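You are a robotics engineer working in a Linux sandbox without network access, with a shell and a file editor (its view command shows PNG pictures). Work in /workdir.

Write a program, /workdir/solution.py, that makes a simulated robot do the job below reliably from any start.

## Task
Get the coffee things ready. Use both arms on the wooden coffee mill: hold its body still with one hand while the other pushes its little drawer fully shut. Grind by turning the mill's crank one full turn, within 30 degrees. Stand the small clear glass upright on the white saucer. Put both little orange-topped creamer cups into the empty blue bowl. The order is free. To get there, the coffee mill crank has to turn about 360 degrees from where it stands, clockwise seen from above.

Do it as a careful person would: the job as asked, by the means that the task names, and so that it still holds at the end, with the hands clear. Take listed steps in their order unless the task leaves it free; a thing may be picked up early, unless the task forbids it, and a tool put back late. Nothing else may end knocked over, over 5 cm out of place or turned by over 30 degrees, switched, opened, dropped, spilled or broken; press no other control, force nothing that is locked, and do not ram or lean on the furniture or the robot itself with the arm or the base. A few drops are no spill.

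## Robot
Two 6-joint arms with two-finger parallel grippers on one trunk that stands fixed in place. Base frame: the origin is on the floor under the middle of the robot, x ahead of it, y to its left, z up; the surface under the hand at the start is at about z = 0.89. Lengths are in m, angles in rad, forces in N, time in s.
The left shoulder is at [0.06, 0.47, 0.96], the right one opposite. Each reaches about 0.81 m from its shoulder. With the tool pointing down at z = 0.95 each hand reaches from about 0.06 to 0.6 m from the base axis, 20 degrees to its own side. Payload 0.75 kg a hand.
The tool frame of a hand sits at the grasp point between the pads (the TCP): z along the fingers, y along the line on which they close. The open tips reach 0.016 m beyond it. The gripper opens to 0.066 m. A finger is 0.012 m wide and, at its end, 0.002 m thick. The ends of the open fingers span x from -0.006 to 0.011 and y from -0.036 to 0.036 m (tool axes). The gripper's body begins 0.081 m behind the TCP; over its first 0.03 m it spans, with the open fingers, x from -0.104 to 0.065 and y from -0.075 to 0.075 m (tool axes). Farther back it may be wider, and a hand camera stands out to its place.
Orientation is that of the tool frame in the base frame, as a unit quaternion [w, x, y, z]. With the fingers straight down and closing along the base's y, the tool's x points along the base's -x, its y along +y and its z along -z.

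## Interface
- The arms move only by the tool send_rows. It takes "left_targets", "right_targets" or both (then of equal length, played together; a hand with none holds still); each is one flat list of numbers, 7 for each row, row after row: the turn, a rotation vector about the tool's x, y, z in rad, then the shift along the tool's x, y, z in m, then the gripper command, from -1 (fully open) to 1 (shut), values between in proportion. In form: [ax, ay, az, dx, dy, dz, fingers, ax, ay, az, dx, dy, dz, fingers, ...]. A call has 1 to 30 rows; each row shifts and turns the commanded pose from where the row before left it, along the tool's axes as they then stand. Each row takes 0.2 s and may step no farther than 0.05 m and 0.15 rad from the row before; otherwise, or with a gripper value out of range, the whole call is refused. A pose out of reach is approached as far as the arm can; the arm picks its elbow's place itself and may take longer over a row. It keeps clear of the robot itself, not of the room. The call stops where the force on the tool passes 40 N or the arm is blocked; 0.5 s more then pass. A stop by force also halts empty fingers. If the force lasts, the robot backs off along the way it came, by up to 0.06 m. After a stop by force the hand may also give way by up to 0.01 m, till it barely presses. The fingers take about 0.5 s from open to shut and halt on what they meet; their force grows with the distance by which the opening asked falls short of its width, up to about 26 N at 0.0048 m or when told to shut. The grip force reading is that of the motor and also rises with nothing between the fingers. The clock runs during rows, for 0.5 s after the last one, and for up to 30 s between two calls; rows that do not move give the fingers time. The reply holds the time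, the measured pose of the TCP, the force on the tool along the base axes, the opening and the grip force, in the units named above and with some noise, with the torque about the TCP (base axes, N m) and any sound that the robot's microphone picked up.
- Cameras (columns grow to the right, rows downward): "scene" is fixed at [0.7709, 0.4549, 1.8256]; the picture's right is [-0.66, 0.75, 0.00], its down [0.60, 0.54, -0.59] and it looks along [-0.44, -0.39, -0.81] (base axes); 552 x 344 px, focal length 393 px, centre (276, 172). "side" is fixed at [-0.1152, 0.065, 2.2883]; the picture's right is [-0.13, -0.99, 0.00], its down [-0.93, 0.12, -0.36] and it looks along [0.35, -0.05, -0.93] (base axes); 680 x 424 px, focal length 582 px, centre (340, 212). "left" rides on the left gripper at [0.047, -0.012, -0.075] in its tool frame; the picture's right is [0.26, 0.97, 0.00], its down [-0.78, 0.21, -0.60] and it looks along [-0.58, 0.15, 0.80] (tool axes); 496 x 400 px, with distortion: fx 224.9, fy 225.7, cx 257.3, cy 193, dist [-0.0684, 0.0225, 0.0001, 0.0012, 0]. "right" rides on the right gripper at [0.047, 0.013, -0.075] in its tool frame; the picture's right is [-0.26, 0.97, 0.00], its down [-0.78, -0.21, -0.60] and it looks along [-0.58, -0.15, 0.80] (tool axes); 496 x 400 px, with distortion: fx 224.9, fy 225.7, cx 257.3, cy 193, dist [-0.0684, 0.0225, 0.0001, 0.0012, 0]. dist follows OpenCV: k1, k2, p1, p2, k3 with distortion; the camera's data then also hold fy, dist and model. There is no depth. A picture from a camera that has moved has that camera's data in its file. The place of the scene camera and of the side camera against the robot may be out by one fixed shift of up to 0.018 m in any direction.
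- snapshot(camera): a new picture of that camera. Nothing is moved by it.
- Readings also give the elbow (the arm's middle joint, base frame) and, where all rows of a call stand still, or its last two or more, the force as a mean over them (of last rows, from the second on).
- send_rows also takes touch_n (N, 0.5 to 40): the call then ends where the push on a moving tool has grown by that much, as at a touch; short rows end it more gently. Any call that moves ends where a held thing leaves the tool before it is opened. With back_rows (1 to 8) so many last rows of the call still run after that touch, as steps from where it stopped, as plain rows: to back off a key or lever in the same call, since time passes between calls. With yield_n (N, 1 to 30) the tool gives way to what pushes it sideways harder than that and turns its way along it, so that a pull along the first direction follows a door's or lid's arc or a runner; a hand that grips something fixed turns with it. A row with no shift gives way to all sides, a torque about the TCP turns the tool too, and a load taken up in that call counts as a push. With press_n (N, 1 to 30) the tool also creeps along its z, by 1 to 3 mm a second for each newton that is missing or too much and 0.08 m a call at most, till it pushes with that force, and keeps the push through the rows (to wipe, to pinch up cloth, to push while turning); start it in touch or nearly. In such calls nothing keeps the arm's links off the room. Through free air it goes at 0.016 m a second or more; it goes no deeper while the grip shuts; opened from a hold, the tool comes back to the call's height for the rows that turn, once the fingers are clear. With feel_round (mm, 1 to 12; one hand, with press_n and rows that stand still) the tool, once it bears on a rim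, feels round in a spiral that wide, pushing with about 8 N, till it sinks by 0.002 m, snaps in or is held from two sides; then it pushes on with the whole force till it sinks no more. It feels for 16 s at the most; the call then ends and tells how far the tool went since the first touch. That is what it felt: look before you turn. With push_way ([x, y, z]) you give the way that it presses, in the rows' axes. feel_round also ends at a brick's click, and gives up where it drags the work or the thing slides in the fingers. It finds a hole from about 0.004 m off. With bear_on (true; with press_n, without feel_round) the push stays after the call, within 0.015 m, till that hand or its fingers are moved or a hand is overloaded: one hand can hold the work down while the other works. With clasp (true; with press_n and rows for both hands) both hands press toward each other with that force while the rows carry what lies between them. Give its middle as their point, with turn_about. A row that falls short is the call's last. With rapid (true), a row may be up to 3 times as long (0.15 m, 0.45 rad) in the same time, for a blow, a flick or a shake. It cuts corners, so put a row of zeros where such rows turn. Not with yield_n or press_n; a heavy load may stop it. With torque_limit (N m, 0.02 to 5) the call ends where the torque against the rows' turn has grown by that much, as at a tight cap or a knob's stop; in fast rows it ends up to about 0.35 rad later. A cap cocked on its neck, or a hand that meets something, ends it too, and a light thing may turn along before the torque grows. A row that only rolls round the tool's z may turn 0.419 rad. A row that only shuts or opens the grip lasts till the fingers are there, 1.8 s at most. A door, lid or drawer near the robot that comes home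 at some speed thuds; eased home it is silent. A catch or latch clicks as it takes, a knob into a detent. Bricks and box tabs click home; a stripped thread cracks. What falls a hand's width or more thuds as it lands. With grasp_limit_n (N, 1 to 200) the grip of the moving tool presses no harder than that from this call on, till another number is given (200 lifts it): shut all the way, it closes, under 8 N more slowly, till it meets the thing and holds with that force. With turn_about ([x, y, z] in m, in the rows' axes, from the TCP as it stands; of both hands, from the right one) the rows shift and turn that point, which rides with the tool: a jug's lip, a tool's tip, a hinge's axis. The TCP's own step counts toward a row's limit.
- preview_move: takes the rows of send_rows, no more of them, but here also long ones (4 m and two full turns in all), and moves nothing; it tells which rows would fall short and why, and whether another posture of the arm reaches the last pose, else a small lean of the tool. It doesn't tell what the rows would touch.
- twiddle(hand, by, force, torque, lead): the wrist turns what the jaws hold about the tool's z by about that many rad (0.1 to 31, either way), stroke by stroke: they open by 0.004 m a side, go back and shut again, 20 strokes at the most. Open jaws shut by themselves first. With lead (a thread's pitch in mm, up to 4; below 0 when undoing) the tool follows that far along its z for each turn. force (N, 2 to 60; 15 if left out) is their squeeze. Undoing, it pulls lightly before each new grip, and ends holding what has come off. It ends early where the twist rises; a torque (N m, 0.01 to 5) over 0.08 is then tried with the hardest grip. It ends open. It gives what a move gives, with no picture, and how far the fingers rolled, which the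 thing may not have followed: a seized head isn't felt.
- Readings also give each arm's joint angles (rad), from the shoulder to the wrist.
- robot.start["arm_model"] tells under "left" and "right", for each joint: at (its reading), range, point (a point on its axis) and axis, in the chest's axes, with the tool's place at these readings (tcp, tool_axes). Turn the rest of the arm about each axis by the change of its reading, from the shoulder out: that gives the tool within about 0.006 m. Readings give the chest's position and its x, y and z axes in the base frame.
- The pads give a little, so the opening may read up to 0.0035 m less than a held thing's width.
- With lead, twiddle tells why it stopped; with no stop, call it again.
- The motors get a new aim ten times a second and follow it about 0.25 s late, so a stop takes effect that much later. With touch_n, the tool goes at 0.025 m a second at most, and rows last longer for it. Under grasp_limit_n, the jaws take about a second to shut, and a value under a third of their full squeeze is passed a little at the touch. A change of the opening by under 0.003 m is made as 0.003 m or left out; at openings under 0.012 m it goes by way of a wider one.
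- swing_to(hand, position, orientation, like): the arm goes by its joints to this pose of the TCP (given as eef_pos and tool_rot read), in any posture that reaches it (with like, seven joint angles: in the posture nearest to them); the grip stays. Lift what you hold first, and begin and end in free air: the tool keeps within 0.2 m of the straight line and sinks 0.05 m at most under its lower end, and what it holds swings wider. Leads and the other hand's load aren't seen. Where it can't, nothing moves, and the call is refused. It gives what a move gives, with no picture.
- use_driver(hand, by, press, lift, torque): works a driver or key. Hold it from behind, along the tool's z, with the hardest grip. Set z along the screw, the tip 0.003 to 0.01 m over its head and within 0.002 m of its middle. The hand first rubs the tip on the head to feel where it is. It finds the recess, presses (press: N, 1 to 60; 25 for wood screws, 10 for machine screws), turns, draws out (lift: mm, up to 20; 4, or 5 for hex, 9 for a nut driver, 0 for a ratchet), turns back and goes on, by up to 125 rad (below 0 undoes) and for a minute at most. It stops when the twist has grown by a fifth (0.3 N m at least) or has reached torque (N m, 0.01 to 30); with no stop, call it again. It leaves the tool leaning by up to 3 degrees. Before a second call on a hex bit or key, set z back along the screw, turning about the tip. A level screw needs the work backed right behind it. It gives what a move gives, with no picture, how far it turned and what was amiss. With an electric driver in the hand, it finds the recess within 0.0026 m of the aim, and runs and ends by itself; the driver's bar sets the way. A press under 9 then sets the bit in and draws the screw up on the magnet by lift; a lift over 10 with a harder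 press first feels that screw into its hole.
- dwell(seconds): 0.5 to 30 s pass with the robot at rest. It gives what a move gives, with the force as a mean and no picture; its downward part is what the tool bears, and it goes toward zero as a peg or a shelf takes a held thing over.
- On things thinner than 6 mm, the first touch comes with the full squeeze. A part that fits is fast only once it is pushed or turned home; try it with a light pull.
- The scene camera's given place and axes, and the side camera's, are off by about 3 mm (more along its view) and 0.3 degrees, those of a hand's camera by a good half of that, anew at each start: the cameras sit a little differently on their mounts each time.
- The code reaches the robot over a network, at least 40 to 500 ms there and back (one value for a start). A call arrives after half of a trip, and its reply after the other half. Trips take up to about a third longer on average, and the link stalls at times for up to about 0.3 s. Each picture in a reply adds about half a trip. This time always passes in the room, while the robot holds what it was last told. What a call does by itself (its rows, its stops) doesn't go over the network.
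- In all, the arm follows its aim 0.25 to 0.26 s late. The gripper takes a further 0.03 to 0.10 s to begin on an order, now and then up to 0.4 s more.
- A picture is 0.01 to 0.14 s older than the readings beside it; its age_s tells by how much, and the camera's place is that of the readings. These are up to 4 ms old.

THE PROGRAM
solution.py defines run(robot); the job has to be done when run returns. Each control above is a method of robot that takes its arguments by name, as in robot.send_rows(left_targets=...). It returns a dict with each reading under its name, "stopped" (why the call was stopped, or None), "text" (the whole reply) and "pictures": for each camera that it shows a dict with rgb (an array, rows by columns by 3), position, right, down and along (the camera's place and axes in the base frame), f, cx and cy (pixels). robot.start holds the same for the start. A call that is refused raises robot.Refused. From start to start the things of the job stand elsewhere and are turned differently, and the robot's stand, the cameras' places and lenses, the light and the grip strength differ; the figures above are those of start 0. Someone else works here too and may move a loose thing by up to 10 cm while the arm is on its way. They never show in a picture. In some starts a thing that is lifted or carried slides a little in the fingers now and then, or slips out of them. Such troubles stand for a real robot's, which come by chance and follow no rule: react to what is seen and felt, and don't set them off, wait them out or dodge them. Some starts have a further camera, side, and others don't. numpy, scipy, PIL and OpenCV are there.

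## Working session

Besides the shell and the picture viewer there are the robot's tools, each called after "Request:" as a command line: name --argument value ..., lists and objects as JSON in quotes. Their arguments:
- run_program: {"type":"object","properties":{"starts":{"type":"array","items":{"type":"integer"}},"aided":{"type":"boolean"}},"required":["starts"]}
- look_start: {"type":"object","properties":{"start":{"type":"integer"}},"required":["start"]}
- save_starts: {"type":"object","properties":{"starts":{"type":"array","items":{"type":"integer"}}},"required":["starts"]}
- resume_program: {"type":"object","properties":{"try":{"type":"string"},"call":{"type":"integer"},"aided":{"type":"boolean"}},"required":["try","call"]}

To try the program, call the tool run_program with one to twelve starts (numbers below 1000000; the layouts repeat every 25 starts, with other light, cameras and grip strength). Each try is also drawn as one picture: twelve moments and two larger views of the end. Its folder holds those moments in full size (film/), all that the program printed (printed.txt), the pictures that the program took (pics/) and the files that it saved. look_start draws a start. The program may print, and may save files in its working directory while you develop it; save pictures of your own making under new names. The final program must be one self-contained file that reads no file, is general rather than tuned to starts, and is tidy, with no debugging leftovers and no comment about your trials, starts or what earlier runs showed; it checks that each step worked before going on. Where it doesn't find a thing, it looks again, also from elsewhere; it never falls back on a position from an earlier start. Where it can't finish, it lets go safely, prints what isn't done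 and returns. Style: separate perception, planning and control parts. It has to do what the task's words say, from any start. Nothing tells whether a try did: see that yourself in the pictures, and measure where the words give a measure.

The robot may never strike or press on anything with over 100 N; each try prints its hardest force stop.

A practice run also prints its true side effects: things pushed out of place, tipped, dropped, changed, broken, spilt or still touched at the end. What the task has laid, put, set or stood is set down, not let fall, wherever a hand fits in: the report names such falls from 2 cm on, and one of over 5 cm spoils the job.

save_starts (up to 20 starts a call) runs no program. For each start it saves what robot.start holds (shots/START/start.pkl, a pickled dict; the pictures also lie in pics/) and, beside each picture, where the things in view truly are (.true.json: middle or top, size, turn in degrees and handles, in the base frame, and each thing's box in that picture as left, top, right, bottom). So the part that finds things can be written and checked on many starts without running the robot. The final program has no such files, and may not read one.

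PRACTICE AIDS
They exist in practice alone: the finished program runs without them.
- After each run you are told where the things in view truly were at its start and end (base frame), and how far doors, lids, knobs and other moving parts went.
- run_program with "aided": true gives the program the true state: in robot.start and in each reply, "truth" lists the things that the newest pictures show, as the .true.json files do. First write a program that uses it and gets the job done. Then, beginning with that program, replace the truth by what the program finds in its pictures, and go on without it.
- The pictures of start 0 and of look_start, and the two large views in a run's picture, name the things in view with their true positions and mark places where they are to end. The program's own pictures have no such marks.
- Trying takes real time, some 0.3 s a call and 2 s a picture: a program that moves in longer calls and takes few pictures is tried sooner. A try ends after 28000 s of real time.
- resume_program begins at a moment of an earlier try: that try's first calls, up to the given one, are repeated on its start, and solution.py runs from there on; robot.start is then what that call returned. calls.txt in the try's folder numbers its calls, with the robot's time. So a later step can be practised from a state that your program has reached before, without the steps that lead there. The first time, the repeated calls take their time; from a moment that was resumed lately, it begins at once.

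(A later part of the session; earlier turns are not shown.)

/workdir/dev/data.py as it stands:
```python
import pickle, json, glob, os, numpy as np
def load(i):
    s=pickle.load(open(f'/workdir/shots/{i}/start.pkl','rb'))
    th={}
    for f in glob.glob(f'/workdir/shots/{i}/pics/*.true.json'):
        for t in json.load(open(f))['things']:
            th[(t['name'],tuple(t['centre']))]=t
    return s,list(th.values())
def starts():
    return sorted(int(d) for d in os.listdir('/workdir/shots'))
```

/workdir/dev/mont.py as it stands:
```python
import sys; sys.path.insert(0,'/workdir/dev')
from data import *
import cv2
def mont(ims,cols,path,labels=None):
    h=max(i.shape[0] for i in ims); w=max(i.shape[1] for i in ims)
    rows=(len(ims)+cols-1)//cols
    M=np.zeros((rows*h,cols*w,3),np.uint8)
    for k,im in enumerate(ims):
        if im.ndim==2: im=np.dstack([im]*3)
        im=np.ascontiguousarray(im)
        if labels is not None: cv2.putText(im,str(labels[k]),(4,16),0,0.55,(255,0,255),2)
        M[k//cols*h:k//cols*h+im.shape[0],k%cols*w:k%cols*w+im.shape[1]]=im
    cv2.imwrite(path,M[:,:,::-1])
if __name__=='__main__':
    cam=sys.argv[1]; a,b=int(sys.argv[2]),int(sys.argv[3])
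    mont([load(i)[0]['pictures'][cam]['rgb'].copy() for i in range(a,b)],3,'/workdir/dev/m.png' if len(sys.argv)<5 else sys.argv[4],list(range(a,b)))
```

View /workdir/dev/m.png

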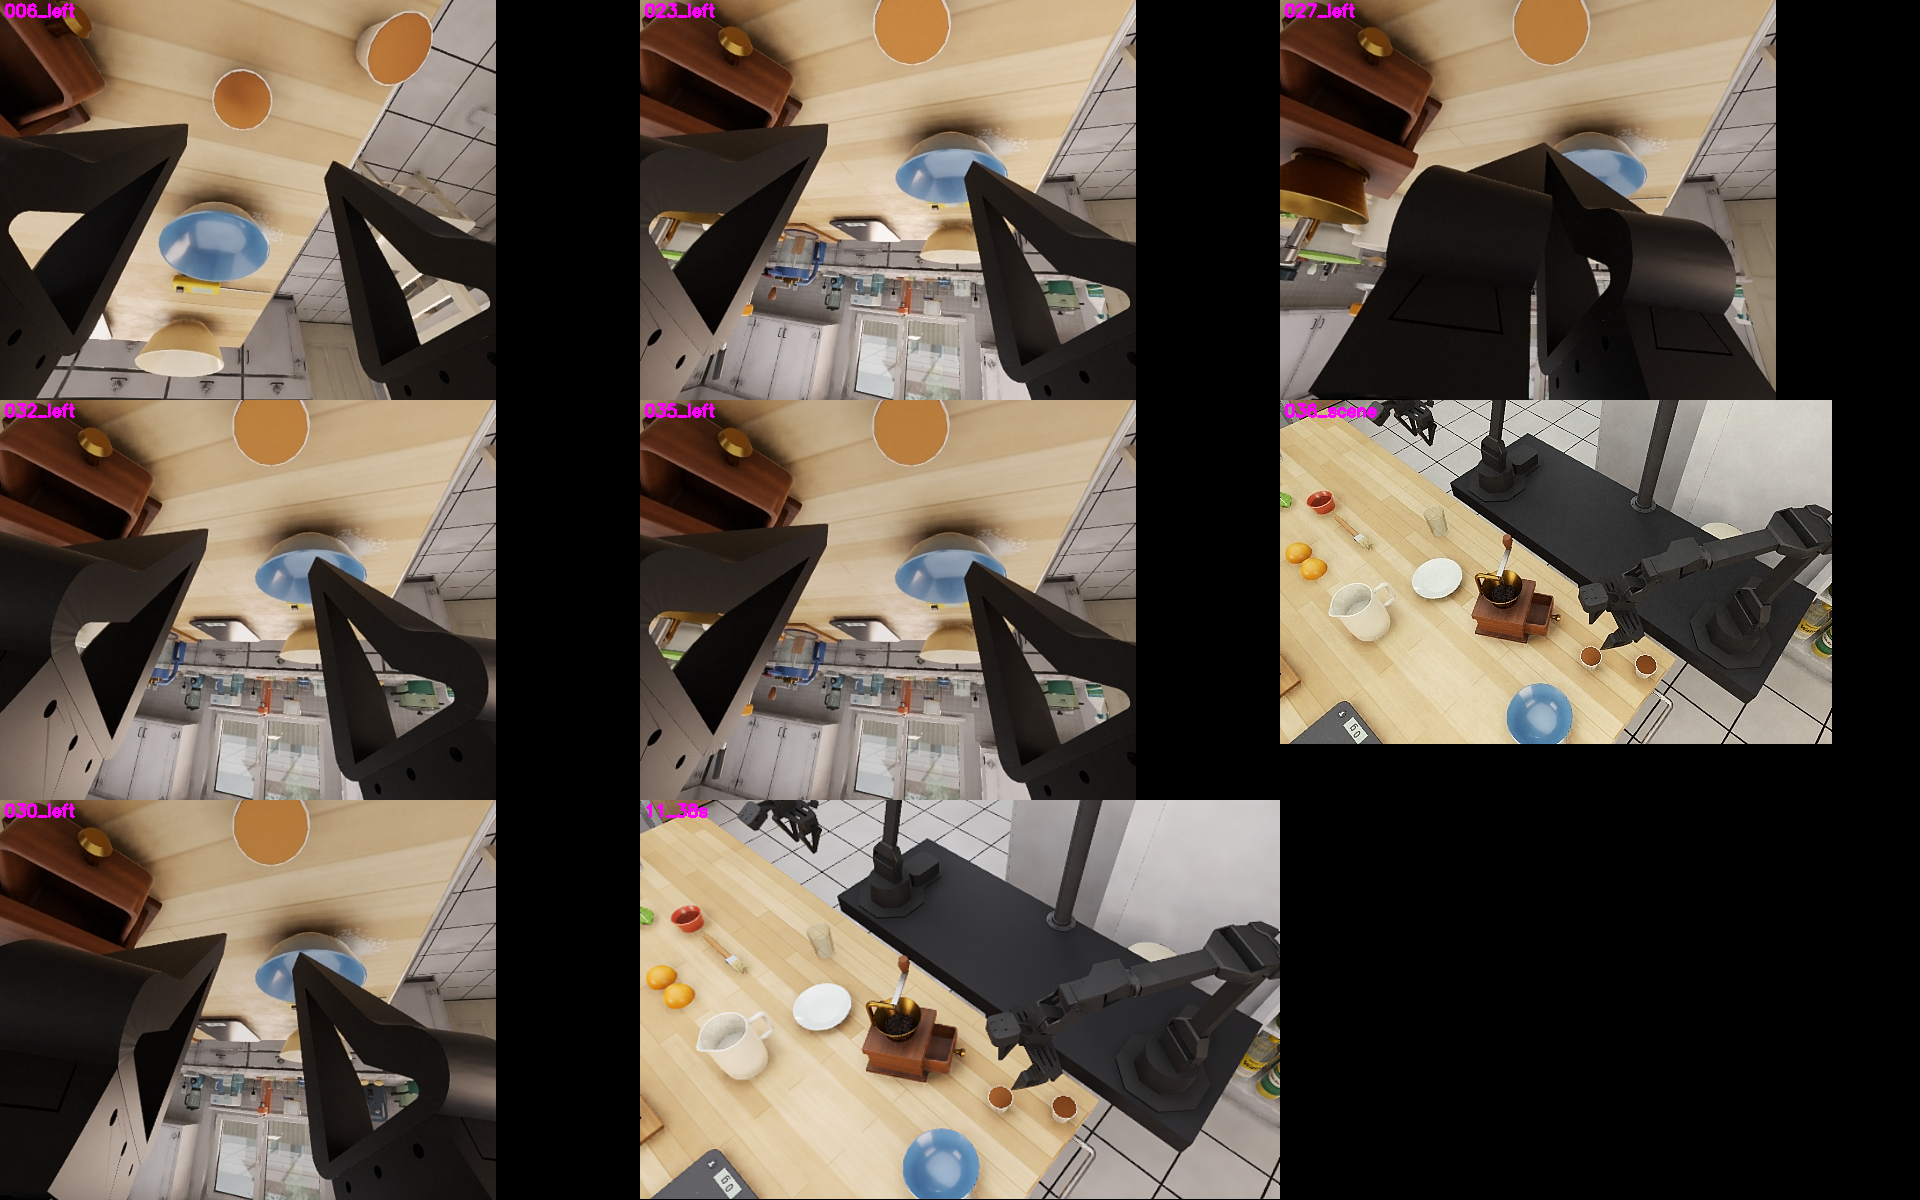

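```bash
cd /workdir; cat > dev/base.py <<'E'
import numpy as np, pickle, time, cv2
from scipy.spatial.transform import Rotation as Rot
np.set_printoptions(precision=4,suppress=True,linewidth=160)
SH={'left':np.array([0.06,0.47,0.96]),'right':np.array([0.06,-0.47,0.96])}
def pose(r,h):
    q=r[h+'_tool_rot']; return np.array(r[h+'_eef_pos']),Rot.from_quat([q[1],q[2],q[3],q[0]]).as_matrix()
def frame(yaw,tilt,roll=0):
    yaw,tilt=np.radians([yaw,tilt])
    z=np.array([np.sin(tilt)*np.cos(yaw),np.sin(tilt)*np.sin(yaw),-np.cos(tilt)]); y=np.array([-np.sin(yaw),np.cos(yaw),0])
    return np.c_[np.cross(y,z),y,z]@Rot.from_euler('z',roll,degrees=True).as_matrix()
def bearing(h,p): return np.degrees(np.arctan2(p[1]-SH[h][1],p[0]-SH[h][0]))
def U(a): return np.array([np.cos(np.radians(a)),np.sin(np.radians(a)),0])
Z=np.array([0,0,1.])
LOG=[]
class Arm:
    def __init__(s,robot,h):
        s.robot=robot;s.h=h;s.r=robot.start;s.p,s.R=pose(s.r,h);s.g=-1
    def rows(s,pts,step,astep):
        out=[];p0,R0=s.p,s.R
        for p1,R1 in pts:
            rv=Rot.from_matrix(R0.T@R1).as_rotvec()
            n=max(1,int(np.ceil(max(np.linalg.norm(p1-p0)/step,np.linalg.norm(rv)/astep))))
            R=R0
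            for i in range(n):
                out.append([float(x) for x in list(rv/n)+list(R.T@(p1-p0)/n)+[s.g]])
                R=R@Rot.from_rotvec(rv/n).as_matrix()
            p0,R0=p1,R1
        return out
    def path(s,pts,step=0.03,astep=0.1,**kw):
        rows=s.rows(pts,step,astep)
        for i in range(0,len(rows),30):
            s.r=s.robot.send_rows(**{s.h+'_targets':sum(rows[i:i+30],[])},**kw)
            if s.r['stopped']:
                print('STOP',s.h,s.r['stopped']); print(s.r['text']); s.p,s.R=pose(s.r,s.h); return s.r
        s.p,s.R=np.array(pts[-1][0]),pts[-1][1]
        return s.r
    def go(s,p,R=None,**kw): return s.path([(np.array(p,float),s.R if R is None else R)],**kw)
    def grip(s,w,**kw):
        s.g=float(np.clip(1-2*w/0.066,-1,1)); s.r=s.robot.send_rows(**{s.h+'_targets':[0,0,0,0,0,0,s.g]},**kw); return s.r
    def show(s,tag=''):
        pm,Rm=pose(s.r,s.h);r=s.r
        print(tag,s.h,'t',r['clock'],'p',pm,'err',pm-s.p,np.degrees(Rot.from_matrix(Rm@s.R.T).as_rotvec()).round(1),'F',r[s.h+'_wrist_force'],'w',r[s.h+'_gripper_width'],r[s.h+'_grip_force'],'q',r[s.h+'_joint angles'])
    def snap(s,tag='',cam=None):
        r=s.robot.snapshot(camera=cam or s.h)
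        LOG.append(dict(tag=tag,h=s.h,cam=cam or s.h,pic=r['pictures'][cam or s.h],r={k:v for k,v in s.r.items() if k!='pictures'},truth=r.get('truth')))
        return r
def thing(T,n): return [t for t in T if t['name']==n]
def dump(robot): pickle.dump(dict(log=LOG,start=robot.start),open('log.pkl','wb'))
E
cat > dev/e2.py <<'E'
def run(robot):
    T=robot.start['truth']; L=Arm(robot,'left'); R=Arm(robot,'right')
    m=np.array(thing(T,'hand coffee mill')[0]['centre']); m[2]=0
    g=np.array(thing(T,'small glass')[0]['centre']); g[2]=0
    sa=np.array(thing(T,'saucer')[0]['centre']); sa[2]=0
    bo=np.array(thing(T,'cereal bowl')[0]['centre']); bo[2]=0
    def at(A,c,d,z,tilt,dy=0,side=0,tag=''):
        b=bearing(A.h,c); p=c-U(b+dy)*d+Z*z+U(b+90)*side
        A.go(p,frame(b+dy,tilt)); A.show(tag); A.snap(tag)
    for A in (L,R):
        at(A,m,0.25,1.15,0,tag='mill')
        at(A,m,0.19,1.08,0,tag='mill')
        at(A,m,0.19,1.06,20,tag='mill')
        at(A,m,0.19,1.12,40,tag='mill')
        at(A,m,0.20,1.10,20,dy=30,tag='mill')
        at(A,m,0.20,1.10,20,dy=-30,tag='mill')
        at(A,m,0.15,1.17,20,tag='mill')
        at(A,m,0.17,1.16,62,tag='mill')
        A.go(SH[A.h]*[0,1,0]+[0.3,0,1.16],frame(0,0))
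    at(R,g,0.10,1.10,0,tag='glass')
    at(R,g,0.04,1.05,0,tag='glass')
    at(R,g,0.0,1.02,0,tag='glass')
    at(R,g,0.04,1.02,30,tag='glass')
    at(R,g,0.06,1.01,50,tag='glass')
    R.go(R.p+Z*0.06)
    at(R,sa,0.06,1.07,0,tag='saucer')
    at(R,sa,0.06,1.04,30,tag='saucer')
    at(L,bo,0.1,1.1,0,tag='bowl')
    at(L,bo,0.05,1.03,15,tag='bowl')
    dump(robot)
E
cat dev/base.py dev/e2.py > solution.py
```

```text
(no output)
```

Request:
run_program --starts '[0]' --aided true

```text
start 0: the program ran to its end; ended at 84 s after 53 calls; force stops 0; side effects: none; picture: runs/004_start0/film.png
truly, at the start (base frame, m): hand coffee mill middle [0.45, -0.005, 0.981], turned -150.0 degrees; coffee mill drawer middle [0.416, 0.054, 0.924], slid to 0.06 (shut 0.0, open 0.08); coffee mill crank middle [0.4, -0.034, 1.103], turned to -0.0 degrees (shut 0.0, open 360.0); small glass middle [0.381, -0.38, 0.935], turned 81.0 degrees; saucer middle [0.502, -0.236, 0.902], turned -28.0 degrees; creamer cup middle [0.408, 0.245, 0.911], turned 146.0 degrees; cereal bowl middle [0.596, 0.251, 0.92], turned -22.0 degrees; creamer cup middle [0.337, 0.357, 0.911], turned -107.0 degrees; basting brush middle [0.565, -0.586, 0.897], turned 90.0 degrees
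truly, at the end (base frame, m): hand coffee mill middle [0.45, -0.005, 0.981], turned -150.0 degrees; coffee mill drawer middle [0.416, 0.054, 0.924], slid to 0.06 (shut 0.0, open 0.08); coffee mill crank middle [0.4, -0.034, 1.103], turned to -0.0 degrees (shut 0.0, open 360.0); small glass middle [0.381, -0.38, 0.935], turned 81.0 degrees; saucer middle [0.502, -0.236, 0.902], turned -28.0 degrees; creamer cup middle [0.408, 0.245, 0.911], turned 146.0 degrees; cereal bowl middle [0.596, 0.251, 0.92], turned -22.0 degrees; creamer cup middle [0.337, 0.357, 0.911], turned -107.0 degrees; probe thermometer middle [0.77, 0.288, 0.899], turned 90.0 degrees; thermometer button middle [0.77, 0.206, 0.912], slid to -0.0 (shut 0.0, open 0.004); coffee mill hopper middle [0.45, -0.005, 1.011], turned 90.0 degrees; cream jug middle [0.694, -0.255, 0.955], turned -90.0 degrees; basting brush middle [0.565, -0.586, 0.897], turned 90.0 degrees; orange half middle [0.72, -0.54, 0.908], turned 90.0 degrees; mixing bowl middle [0.99, 0.23, 0.933], turned 90.0 degrees
truly, parts that move: coffee mill drawer slides from 0 (shut) to 80 (open) mm: 60 at the start, 60 to 60 on the way, 60 at the end; coffee mill crank turns from 0 (shut) to 360 (open) degrees: -0 at the start, -0 to -0 on the way, -0 at the end; thermometer button slides from 0 (shut) to 4 (open) mm: -0 at the start, -0 to -0 on the way, -0 at the end
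.648, -0.014, 1.185, 0.005]
mill right t 39.0 p [ 0.3301 -0.1483  1.1099] err [ 0.0022  0.0023 -0.0101] [-1.9  0.5 -0.2] F [8.8, 10.3, 7.9] w 0.066 0.0 q [0.881, -0.208, 0.0, 1.775, -0.023, 0.908, 0.012]
mill right t 42.1 p [ 0.413  -0.2015  1.0989] err [-0.0023  0.0005 -0.0011] [-0.4 -0.3 -0.3] F [-14.5, -7.9, -10.2] w 0.066 0.0 q [0.539, 0.131, 0.0, 1.314, 0.251, 1.466, -0.853]
mill right t 46.0 p [ 0.262  -0.0749  1.0955] err [-0.0001 -0.0015 -0.0045] [-0.7 -0.3  0.1] F [-5.4, -16.0, -10.2] w 0.066 0.0 q [1.218, 0.138, 0.0, 1.318, -0.274, 1.468, 0.862]
mill right t 49.0 p [ 0.3528 -0.119   1.1674] err [-0.0008  0.0009 -0.0026] [-0.8 -0.4 -0.3] F [-12.0, -13.4, -14.3] w 0.066 0.0 q [0.885, 0.175, 0.0, 1.019, -0.021, 1.606, 0.01]
mill right t 52.5 p [ 0.3416 -0.1314  1.1514] err [ 0.0008  0.0039 -0.0086] [-1.5  0.2 -0. ] F [7.5, 11.3, 6.6] w 0.066 0.1 q [0.887, -0.305, 0.0, 1.925, -0.049, 0.464, 0.038]
glass right t 58.6 p [ 0.2875 -0.4069  1.0991] err [ 0.0028  0.0001 -0.0009] [-0.4  0.3 -0.5] F [11.4, 2.1, 8.1] w 0.066 0.0 q [0.274, -0.393, 0.0, 1.834, -0.005, 1.709, 0.007]
glass right t 60.9 p [ 0.3405 -0.3918  1.0521] err [-0.002  -0.001   0.0021] [-0.2 -0.5 -0.4] F [-2.8, -2.1, 1.9] w 0.066 0.0 q [0.276, -0.229, 0.0, 1.845, -0.005, 1.518, 0.007]
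glass right t 63.3 p [ 0.3757 -0.3819  1.02  ] err [-0.0053 -0.0019  0.    ] [-0.4  0.1 -0.3] F [-11.7, -2.3, -5.1] w 0.066 0.0 q [0.274, -0.091, 0.0, 1.812, -0.005, 1.426, 0.007]
glass right t 66.2 p [ 0.3436 -0.391   1.0182] err [ 0.0011 -0.0002 -0.0018] [-0.6  0.7 -0.2] F [10.4, 2.0, 4.8] w 0.066 0.0 q [0.276, -0.52, 0.0, 2.283, -0.01, 0.871, 0.007]
glass right t 68.7 p [ 0.3242 -0.3965  1.0096] err [ 0.001  -0.0003 -0.0004] [-0.6  0.3  0.2] F [8.8, 4.1, 5.7] w 0.066 0.0 q [0.274, -0.777, 0.0, 2.606, -0.005, 0.447, -0.005]
saucer right t 74.0 p [ 0.4476 -0.2666  1.0689] err [-0.0014 -0.0025 -0.0011] [-0.4 -0.4 -0.5] F [-16.6, -9.6, -10.8] w 0.066 0.0 q [0.487, 0.279, 0.0, 1.169, -0.01, 1.691, 0.007]
saucer right t 77.0 p [ 0.4506 -0.2634  1.0308] err [ 0.0016  0.0007 -0.0092] [-1.   1.2 -0.2] F [13.5, 7.5, 4.7] w 0.066 0.1 q [0.49, -0.024, 0.0, 1.778, -0.012, 0.894, 0.01]
bowl left t 80.7 p [0.5037 0.2914 1.0977] err [ 0.0003  0.0026 -0.0023] [0.1 0.4 0.7] F [-19.9, 8.3, -11.9] w 0.066 0.1 q [0.382, 0.511, 0.0, 0.702, 0.002, 1.936, 0.003]
bowl left t 83.0 p [0.5532 0.2698 1.0107] err [ 0.0035 -0.0001 -0.0193] [ 1.   2.5 -0.1] F [22.7, -9.0, 3.9] w 0.066 0.0 q [0.386, 0.475, 0.0, 1.073, 0.0, 1.379, -0.003]
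```

```bash
cd /workdir; ls runs/004_start0; cat > dev/showlog.py <<'E'
import sys,glob,pickle; sys.path.insert(0,'/workdir/dev')
from mont import mont
import cv2
def getlog(n): return pickle.load(open(glob.glob(f'/workdir/runs/{int(n):03d}_*')[0]+'/log.pkl','rb'))
if __name__=='__main__':
    D=getlog(sys.argv[1])['log']; cols=int(sys.argv[2]); sc=float(sys.argv[3])
    idx=eval(sys.argv[4]) if len(sys.argv)>4 else range(len(D))
    mont([cv2.resize(D[i]['pic']['rgb'],None,fx=sc,fy=sc,interpolation=cv2.INTER_AREA if sc<1 else cv2.INTER_CUBIC) for i in idx],cols,'/workdir/dev/m.png',[f"{i} {D[i]['tag']}" for i in idx])
E
python3 dev/showlog.py 4 5 0.8
```

```text
calls.txt
film
film.png
log.pkl
pics
printed.txt
solution.py
```

View /workdir/dev/m.png

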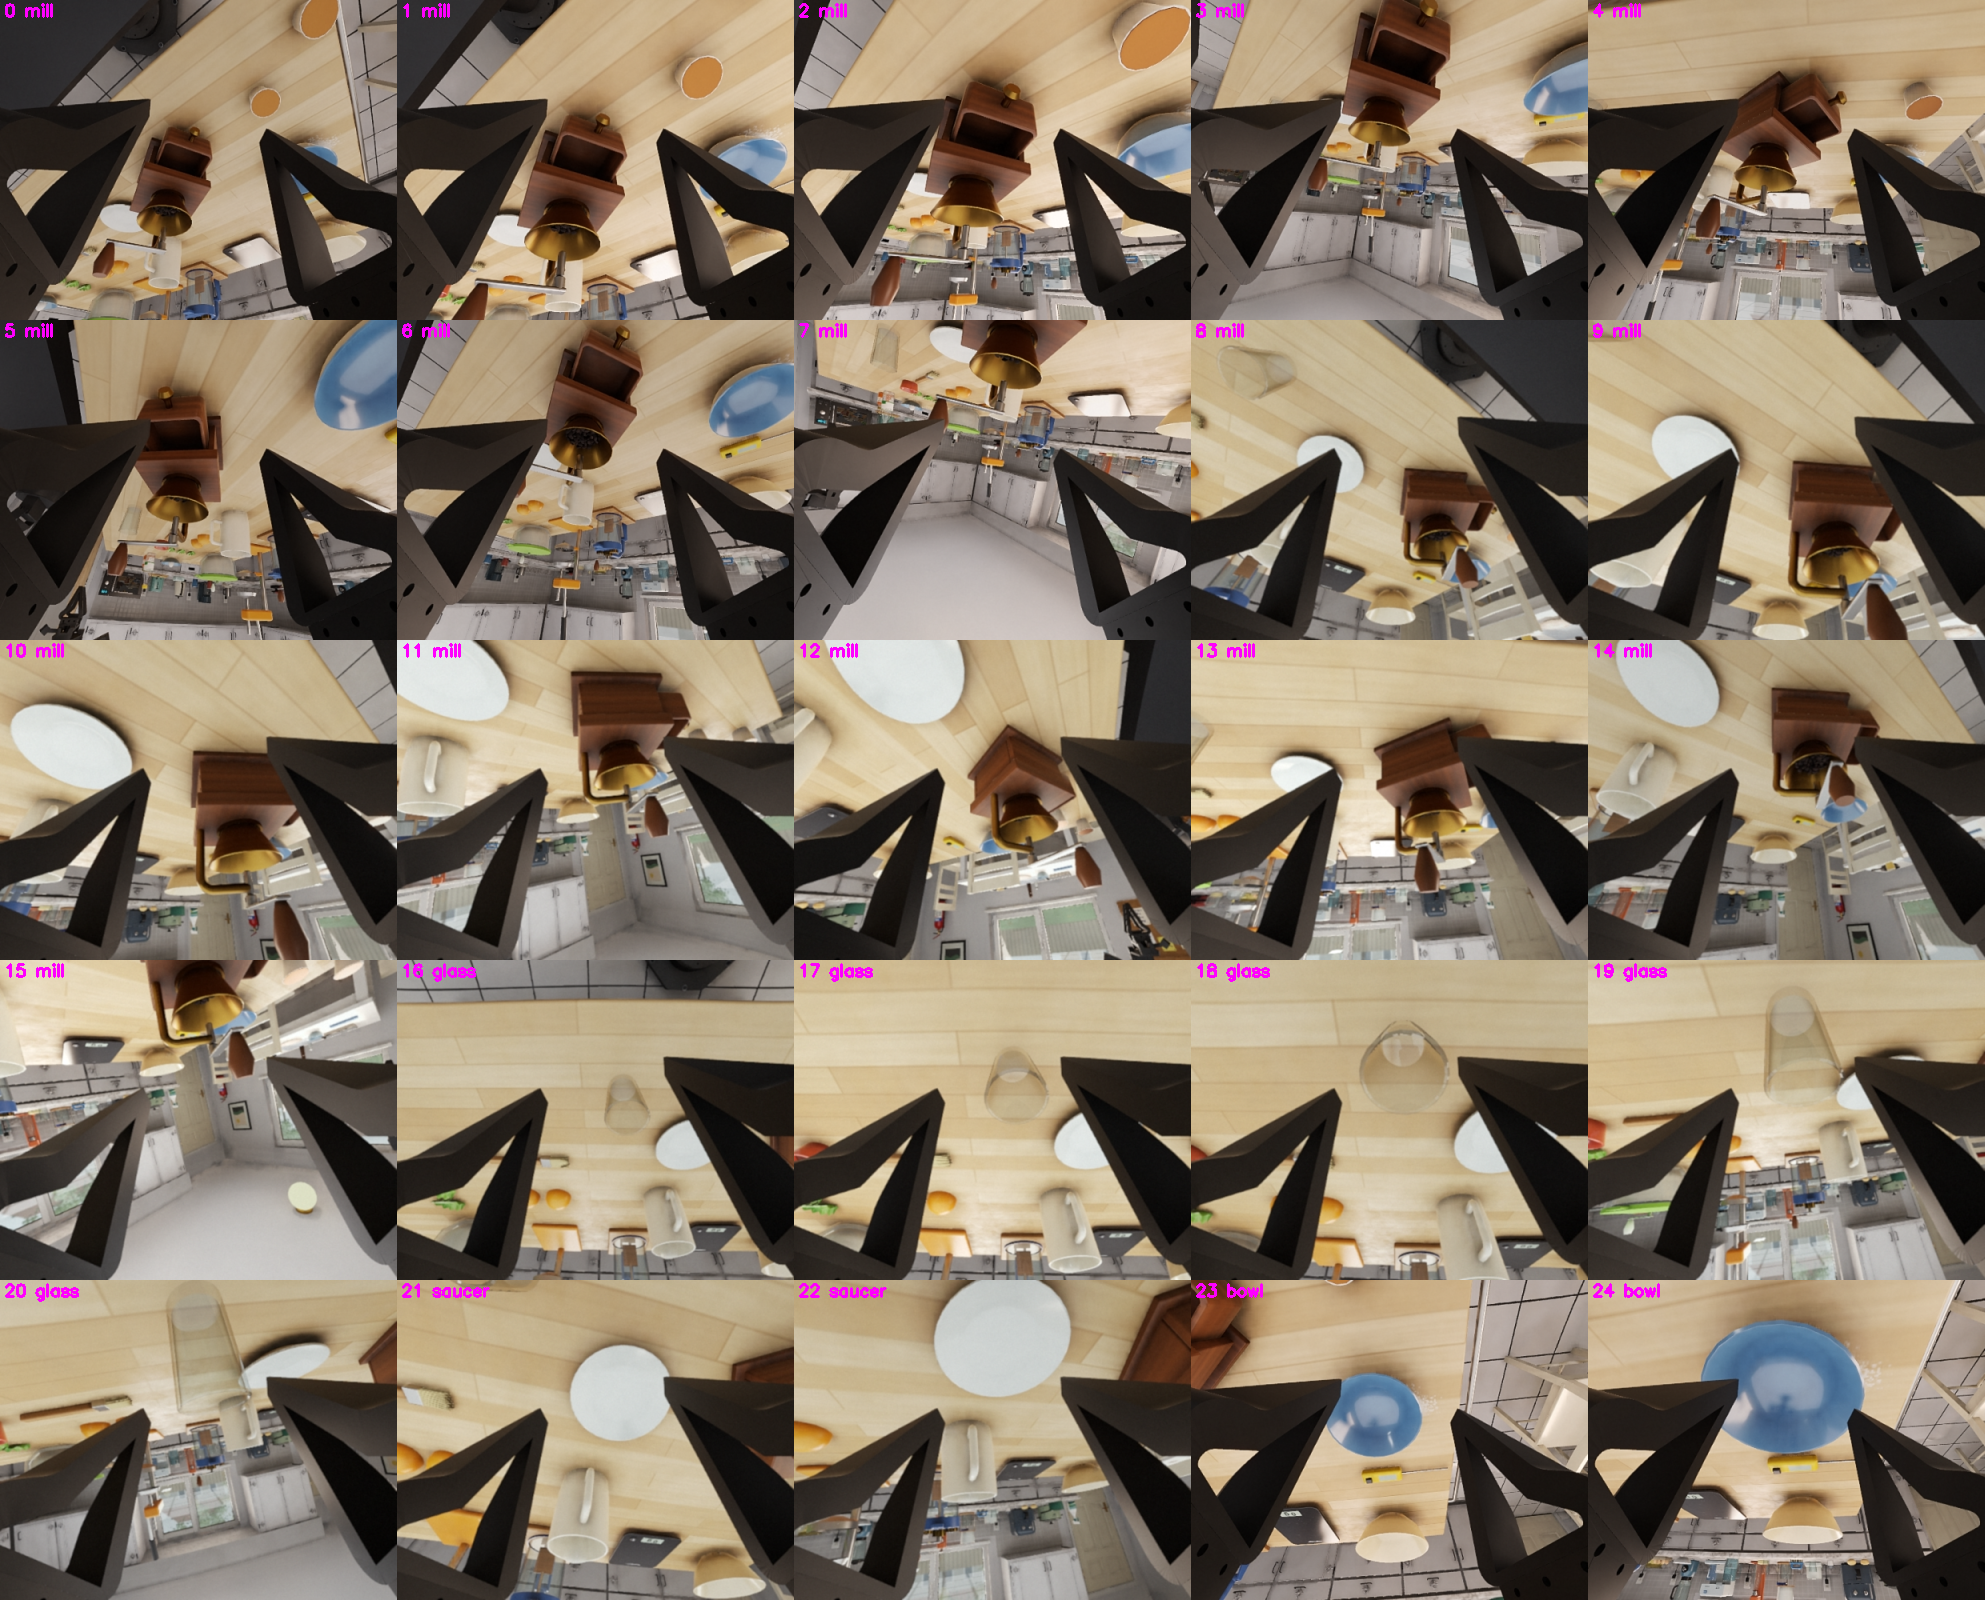

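```bash
cd /workdir; cat > dev/cam.py <<'E'
import numpy as np, cv2
from scipy.spatial.transform import Rotation as Rot
class Cam:
    def __init__(s,p):
        s.rgb=p['rgb']; s.t=np.array(p['position'],float)
        R=np.c_[p['right'],p['down'],p['along']]; u,_,v=np.linalg.svd(R); s.R=u@v
        s.f=np.array([p['f'],p.get('fy',p['f'])]); s.c=np.array([p['cx'],p['cy']]); s.d=np.array(p.get('dist',np.zeros(5)),float)
    def proj(s,X,dx=None):
        R,t=s.R,s.t
        if dx is not None: R=Rot.from_rotvec(dx[:3]).as_matrix()@R; t=t+dx[3:6]
        P=(np.asarray(X)-t)@R; x=P[...,0]/P[...,2]; y=P[...,1]/P[...,2]
        k1,k2,p1,p2,k3=s.d; r=x*x+y*y; g=1+r*(k1+r*(k2+r*k3))
        return np.stack([x*g+2*p1*x*y+p2*(r+2*x*x),y*g+p1*(r+2*y*y)+2*p2*x*y],-1)*s.f+s.c
def circ(c,r,z,n=48):
    a=np.linspace(0,2*np.pi,n+1); return np.c_[c[0]+r*np.cos(a),c[1]+r*np.sin(a),np.full(n+1,z)]
def draw(im,uv,sc,col=(0,255,0),off=(0,0)):
    cv2.polylines(im,[np.round(((uv-off+0.5)*sc-0.5)*16).astype(np.int32)],False,col,1,cv2.LINE_AA,4)
E
cat > dev/t1.py <<'E'
import sys; sys.path.insert(0,'/workdir/dev')
from cam import *; from showlog import *
D=getlog(4)['log']
ims=[]
for i,(x0,y0) in [(1,(130,110)),(2,(90,90)),(4,(120,70)),(9,(200,150)),(11,(170,10)),(12,(170,70))]:
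    im=D[i]['pic']['rgb'][y0:y0+250,x0:x0+200]
    im=(255*(im/255.)**0.6).astype(np.uint8)
    ims.append(cv2.resize(im,None,fx=3.2,fy=3.2,interpolation=cv2.INTER_CUBIC)[::-1,::-1])
mont(ims,3,'/workdir/dev/m.png')
E
python3 dev/t1.py
```

```text
(no output)
```

View /workdir/dev/m.png

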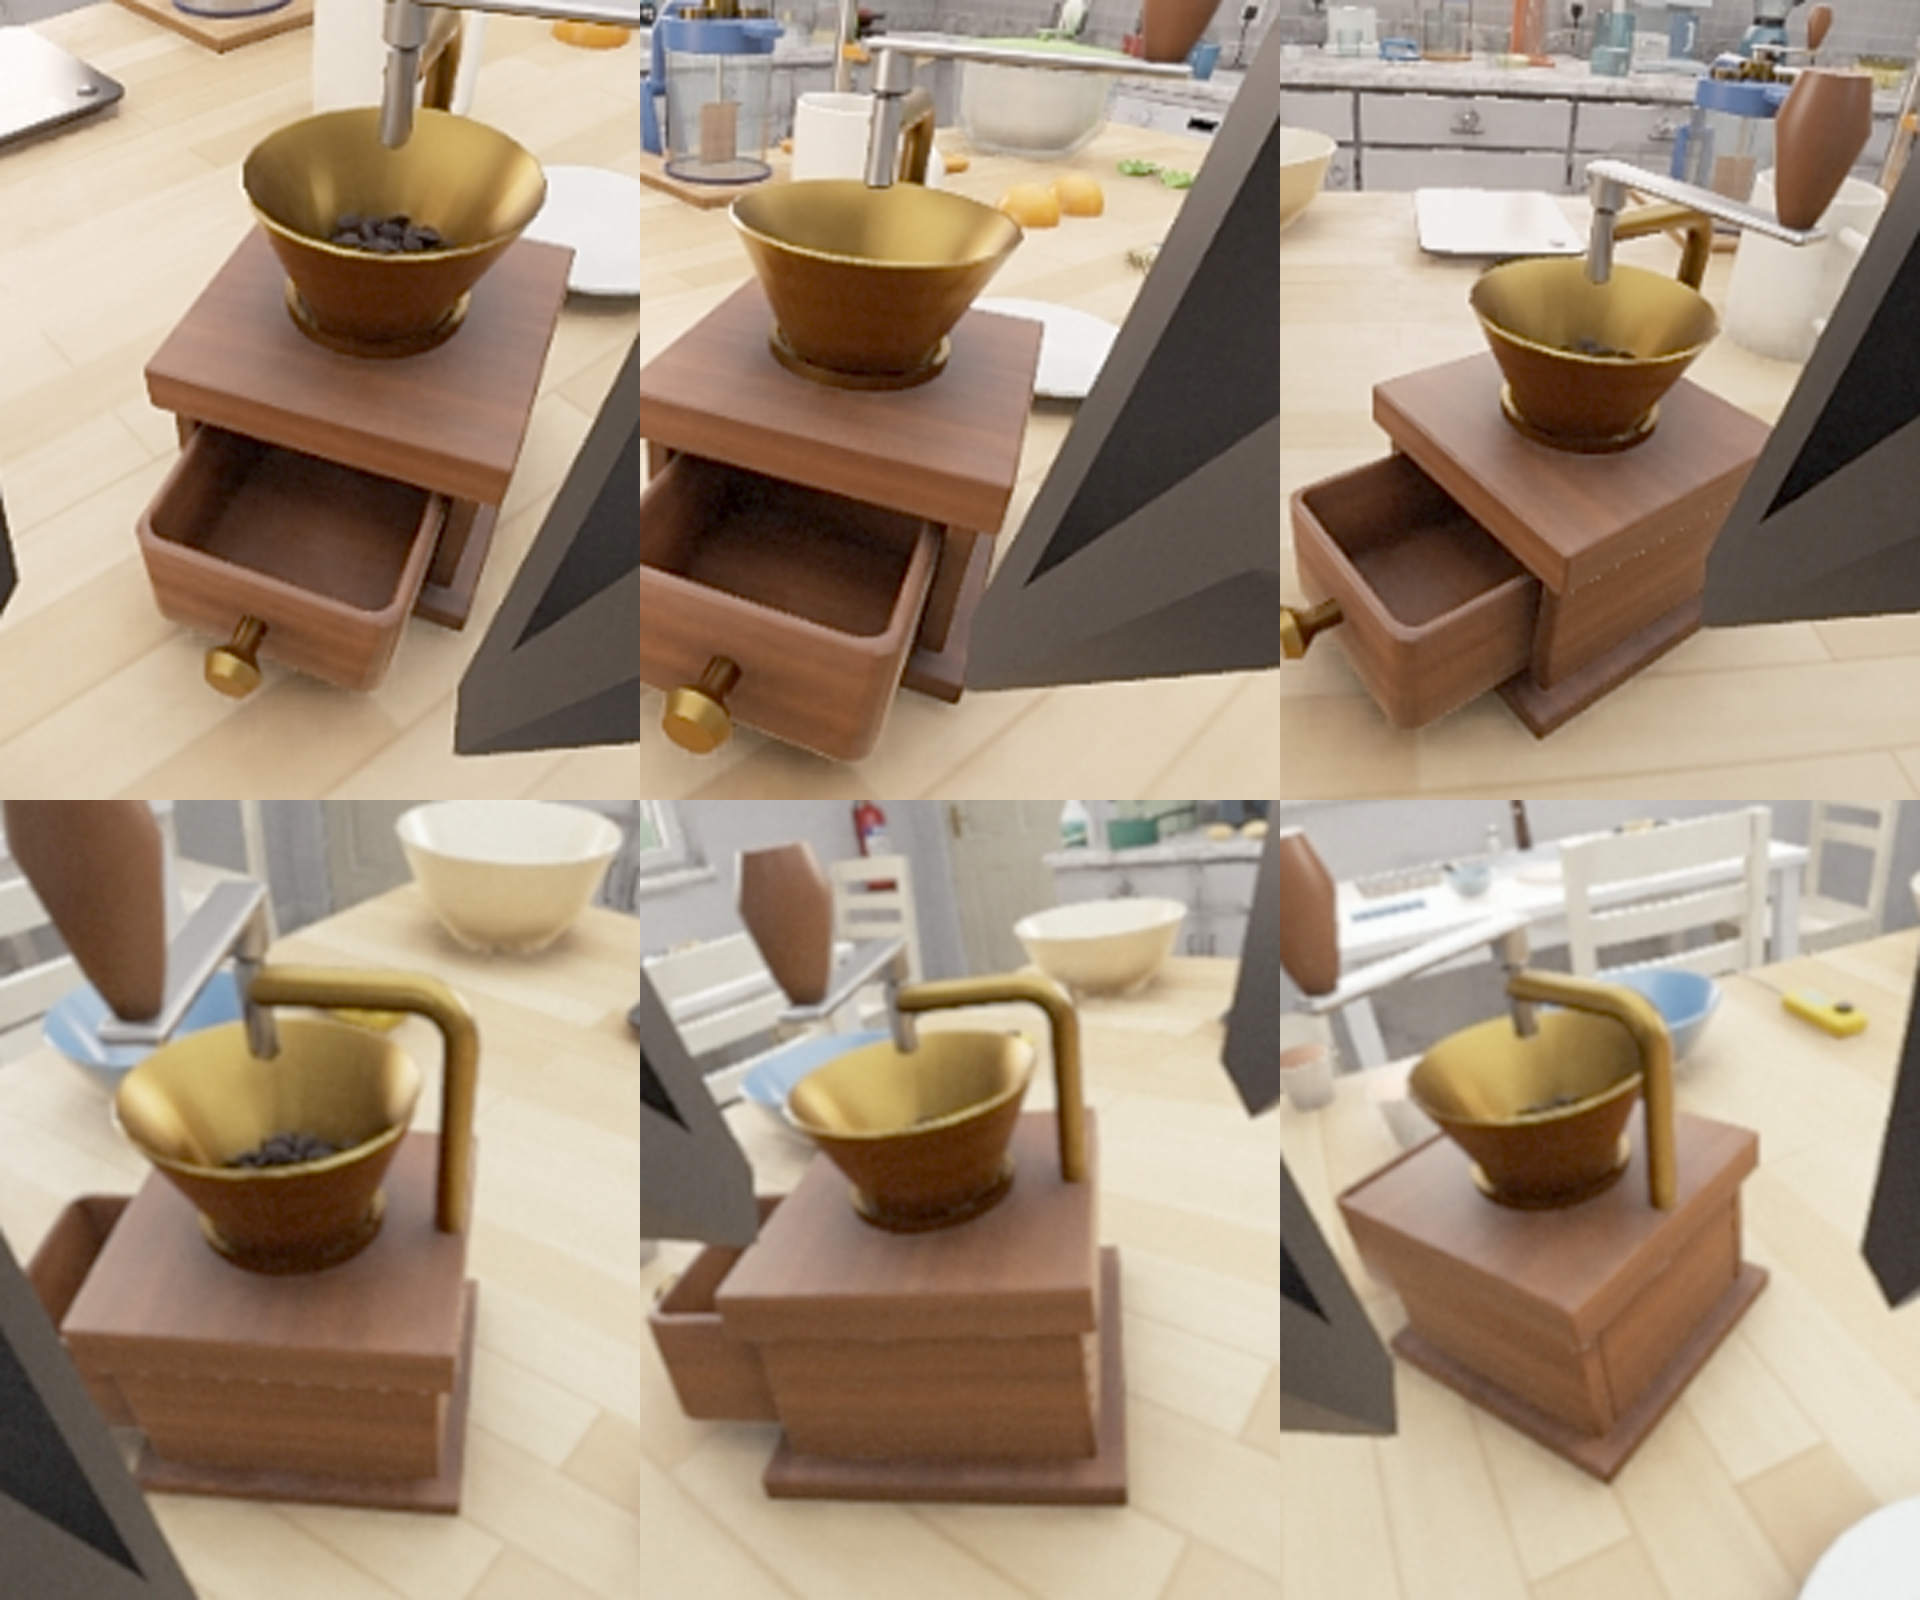

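```bash
cd /workdir; cat > dev/t2.py <<'E'
import sys; sys.path.insert(0,'/workdir/dev')
from cam import *; from showlog import *
from scipy.optimize import least_squares
np.set_printoptions(precision=4,suppress=True,linewidth=160)
D=getlog(4)['log']
V=[(1,(130,110)),(2,(90,90)),(4,(120,70)),(9,(200,150)),(11,(170,10)),(12,(170,70))]
obs=[{'T+-':(146,371),'T++':(513,472),'T-+':(574,250),'U+-':(150,403),'U++':(502,507),'B++':(461,630),'dk':(230,678),'sh':(395,140)},
{'T++':(1011,486),'T-+':(1043,322),'U++':(999,535),'B++':(958,702),'dk':(693,727),'sh':(879,184)},
{'T+-':(1373,387),'T++':(1565,558),'U++':(1563,597),'B++':(1540,740),'sh':(1599,279),'kt':(1829,73),'kb':(1795,229)},
{'T++':(64,1332),'T-+':(455,1357),'U-+':(451,1393),'B-+':(458,1511),'T--':(474,1136),'pf':(449,1226),'sh':(266,1052),'kb':(143,1017)},
{'T++':(716,1298),'T-+':(1093,1296),'U-+':(1094,1332),'B++':(768,1497),'B-+':(1127,1502),'T--':(1094,1109),'pf':(1074,1177),'sh':(906,1048),'kt':(772,847),'kb':(808,1001)},
{'T++':(1338,1196),'T-+':(1575,1314),'T--':(1758,1133),'B-+':(1608,1482),'B--':(1767,1278),'pf':(1663,1202),'sh':(1526,1031),'kb':(1320,992)}]
u=np.array([-.5,.8660,0]); v=np.array([-.8660,-.5,0]); o=np.array([.45,-.005,.89])
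names='tw tz uz dku dkz shz ktz kbz kr pf'.split()
s0=np.array([.068,.095,.08,.145,.042,.15,.24,.2,.075,.06])
def P(k,s):
    d=dict(zip(names,s)); sg=lambda c:1 if c=='+' else -1
    if k[0]=='T': l=(sg(k[1])*d['tw'],sg(k[2])*d['tw'],d['tz'])
    elif k[0]=='U': l=(sg(k[1])*d['tw'],sg(k[2])*d['tw'],d['uz'])
    elif k[0]=='B': l=(sg(k[1])*.07,sg(k[2])*.07,0)
    else: l={'dk':(d['dku'],0,d['dkz']),'sh':(0,0,d['shz']),'kt':(0,d['kr'],d['ktz']),'kb':(0,d['kr'],d['kbz']),'pf':(-d['pf'],0,d['tz'])}[k]
    return o+l[0]*u+l[1]*v+[0,0,l[2]]
C=[Cam(D[i]['pic']) for i,_ in V]
def res(x):
    r=[]
    for k,(i,(x0,y0)) in enumerate(V):
        for n,(X,Y) in obs[k].items():
            X%=640;Y%=800
            uv=np.array([x0+(639.5-X)/3.2-.5,y0+(799.5-Y)/3.2-.5])
            r+=list(C[k].proj(P(n,x[36:]),x[6*k:6*k+6])-uv)
    return np.array(r)
f=least_squares(res,np.r_[np.zeros(36),s0],loss='soft_l1')
print(np.std(f.fun),dict(zip(names,f.x[36:].round(4))))
for k,(i,_) in enumerate(V):
    dx=f.x[6*k:6*k+6]; h=D[i]['h']; p=np.array(D[i]['r'][h+'_eef_pos'])
    pt=C[k].t+dx[3:]+Rot.from_rotvec(dx[:3]).apply(p-C[k].t)
    print(i,h,'rot',np.degrees(dx[:3]).round(1),'cam',dx[3:],'tcp',pt-p)
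E
python3 dev/t2.py
```

```text
0.48577031928803205 {'tw': np.float64(0.0661), 'tz': np.float64(0.0926), 'uz': np.float64(0.0749), 'dku': np.float64(0.1431), 'dkz': np.float64(0.0397), 'shz': np.float64(0.1556), 'ktz': np.float64(0.2416), 'kbz': np.float64(0.1994), 'kr': np.float64(0.077), 'pf': np.float64(0.0588)}
1 left rot [ 1.5 -1.6  0.1] cam [-0.0021  0.0012  0.0003] tcp [0.     0.0033 0.0007]
2 left rot [ 1.6 -1.7 -0.2] cam [-0.0033  0.0014 -0.0011] tcp [-0.0017  0.0028 -0.0007]
4 left rot [ 1.7 -2.4  1.2] cam [-0.0066 -0.007  -0.0001] tcp [-0.0042 -0.004   0.0026]
9 right rot [-2.   1.1 -1. ] cam [ 0.0005 -0.0017 -0.0008] tcp [-0.0005 -0.005  -0.0025]
11 right rot [-1.3  1.4 -0.5] cam [ 0.0031 -0.0015 -0.0036] tcp [ 0.0028 -0.0027 -0.0063]
12 right rot [-2.3  1.6 -0.5] cam [-0.0008  0.0029  0.    ] tcp [-0.0018  0.0003 -0.0033]
```

```bash
cd /workdir; cat >> dev/base.py <<'E'
class Kin:
    J=[0,1,3,4,5,6]
    def __init__(s,start,h):
        m=start['arm_model'][h]; o=np.array(start['chest position'])
        s.q0=np.array(m['at'])[s.J]; s.pt=np.array(m['point'])[s.J]+o; s.ax=np.array(m['axis'])[s.J]; s.ax/=np.linalg.norm(s.ax,axis=1)[:,None]
        s.rng=np.array(m['range'])[s.J]; s.p0=np.array(m['tcp'])+o; u,_,v=np.linalg.svd(np.array(m['tool_axes']).T); s.R0=u@v
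    def fk(s,q,jac=False):
        R=np.eye(3);t=np.zeros(3);A=[];P=[]
        for i in range(6):
            A.append(R@s.ax[i]);P.append(R@s.pt[i]+t)
            r=cv2.Rodrigues(s.ax[i]*(q[i]-s.q0[i]))[0]
            t=t+R@(s.pt[i]-r@s.pt[i]);R=R@r
        p=R@s.p0+t
        if jac: A=np.array(A);return p,R@s.R0,np.r_[np.cross(A,p-np.array(P)).T,A.T]
        return p,R@s.R0
    def ik(s,p,R,q):
        q=np.array(q,float)
        for _ in range(30):
            pm,Rm,J=s.fk(q,True); e=np.r_[p-pm,0.2*cv2.Rodrigues(R@Rm.T)[0].ravel()]; J[3:]*=0.2
            if np.abs(e).max()<1e-5: break
            d=np.linalg.solve(J.T@J+1e-5*np.eye(6),J.T@e); q=np.clip(q+d/max(1,np.abs(d).max()/0.4),s.rng[:,0],s.rng[:,1])
        return q,np.abs(e).max()
E
cat > dev/e3.py <<'E'
def run(robot):
    rng=np.random.default_rng(1); out=[]
    A={h:Arm(robot,h) for h in SH}; K={h:Kin(robot.start,h) for h in SH}
    for h in SH:
      a=A[h];k=K[h]; sg=1 if h=='right' else -1
      for d,z,tilt in [(0.3,1.05,0),(0.5,1.02,0),(0.62,1.03,30),(0.72,1.1,65),(0.52,1.12,55)]:
        b=sg*5
        if d>0.55: b=sg*12; z+=0.06
        p=SH[h]*[1,1,0]+U(b)*d+Z*z; R=frame(b,tilt)
        for it in range(12):
            qm0=np.array(a.r[h+'_joint angles'])[k.J]; qc0,_=k.ik(a.p,a.R,qm0)
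            sc=[0,0.03,0.01,0.003][it%4] if it else 0
            a.go(p+rng.normal(size=3)*sc*[.5,.5,.5] if it%4!=0 or it==0 else a.p,R)
            qm=np.array(a.r[h+'_joint angles'])[k.J]; qc,e=k.ik(a.p,a.R,qm)
            pm,Rm=pose(a.r,h)
            qm2,_=k.ik(pm,Rm,qm)
            print(h,d,'dq',((qc-qc0)*1e3).round(0),'err',((qm2-qc)*1e3).round(0),'dp',((pm-a.p)*1e3).round(1),'fk',((k.fk(qm)[0]-pm)*1e3).round(1))
            out.append((h,qc0,qc,qm2,a.r[h+'_wrist_force']))
      a.go(SH[h]*[0,1,0]+[0.3,0,1.16],frame(0,0))
    pickle.dump(out,open('fric.pkl','wb'))
E
cat dev/base.py dev/e3.py > solution.py
```

```text
(no output)
```

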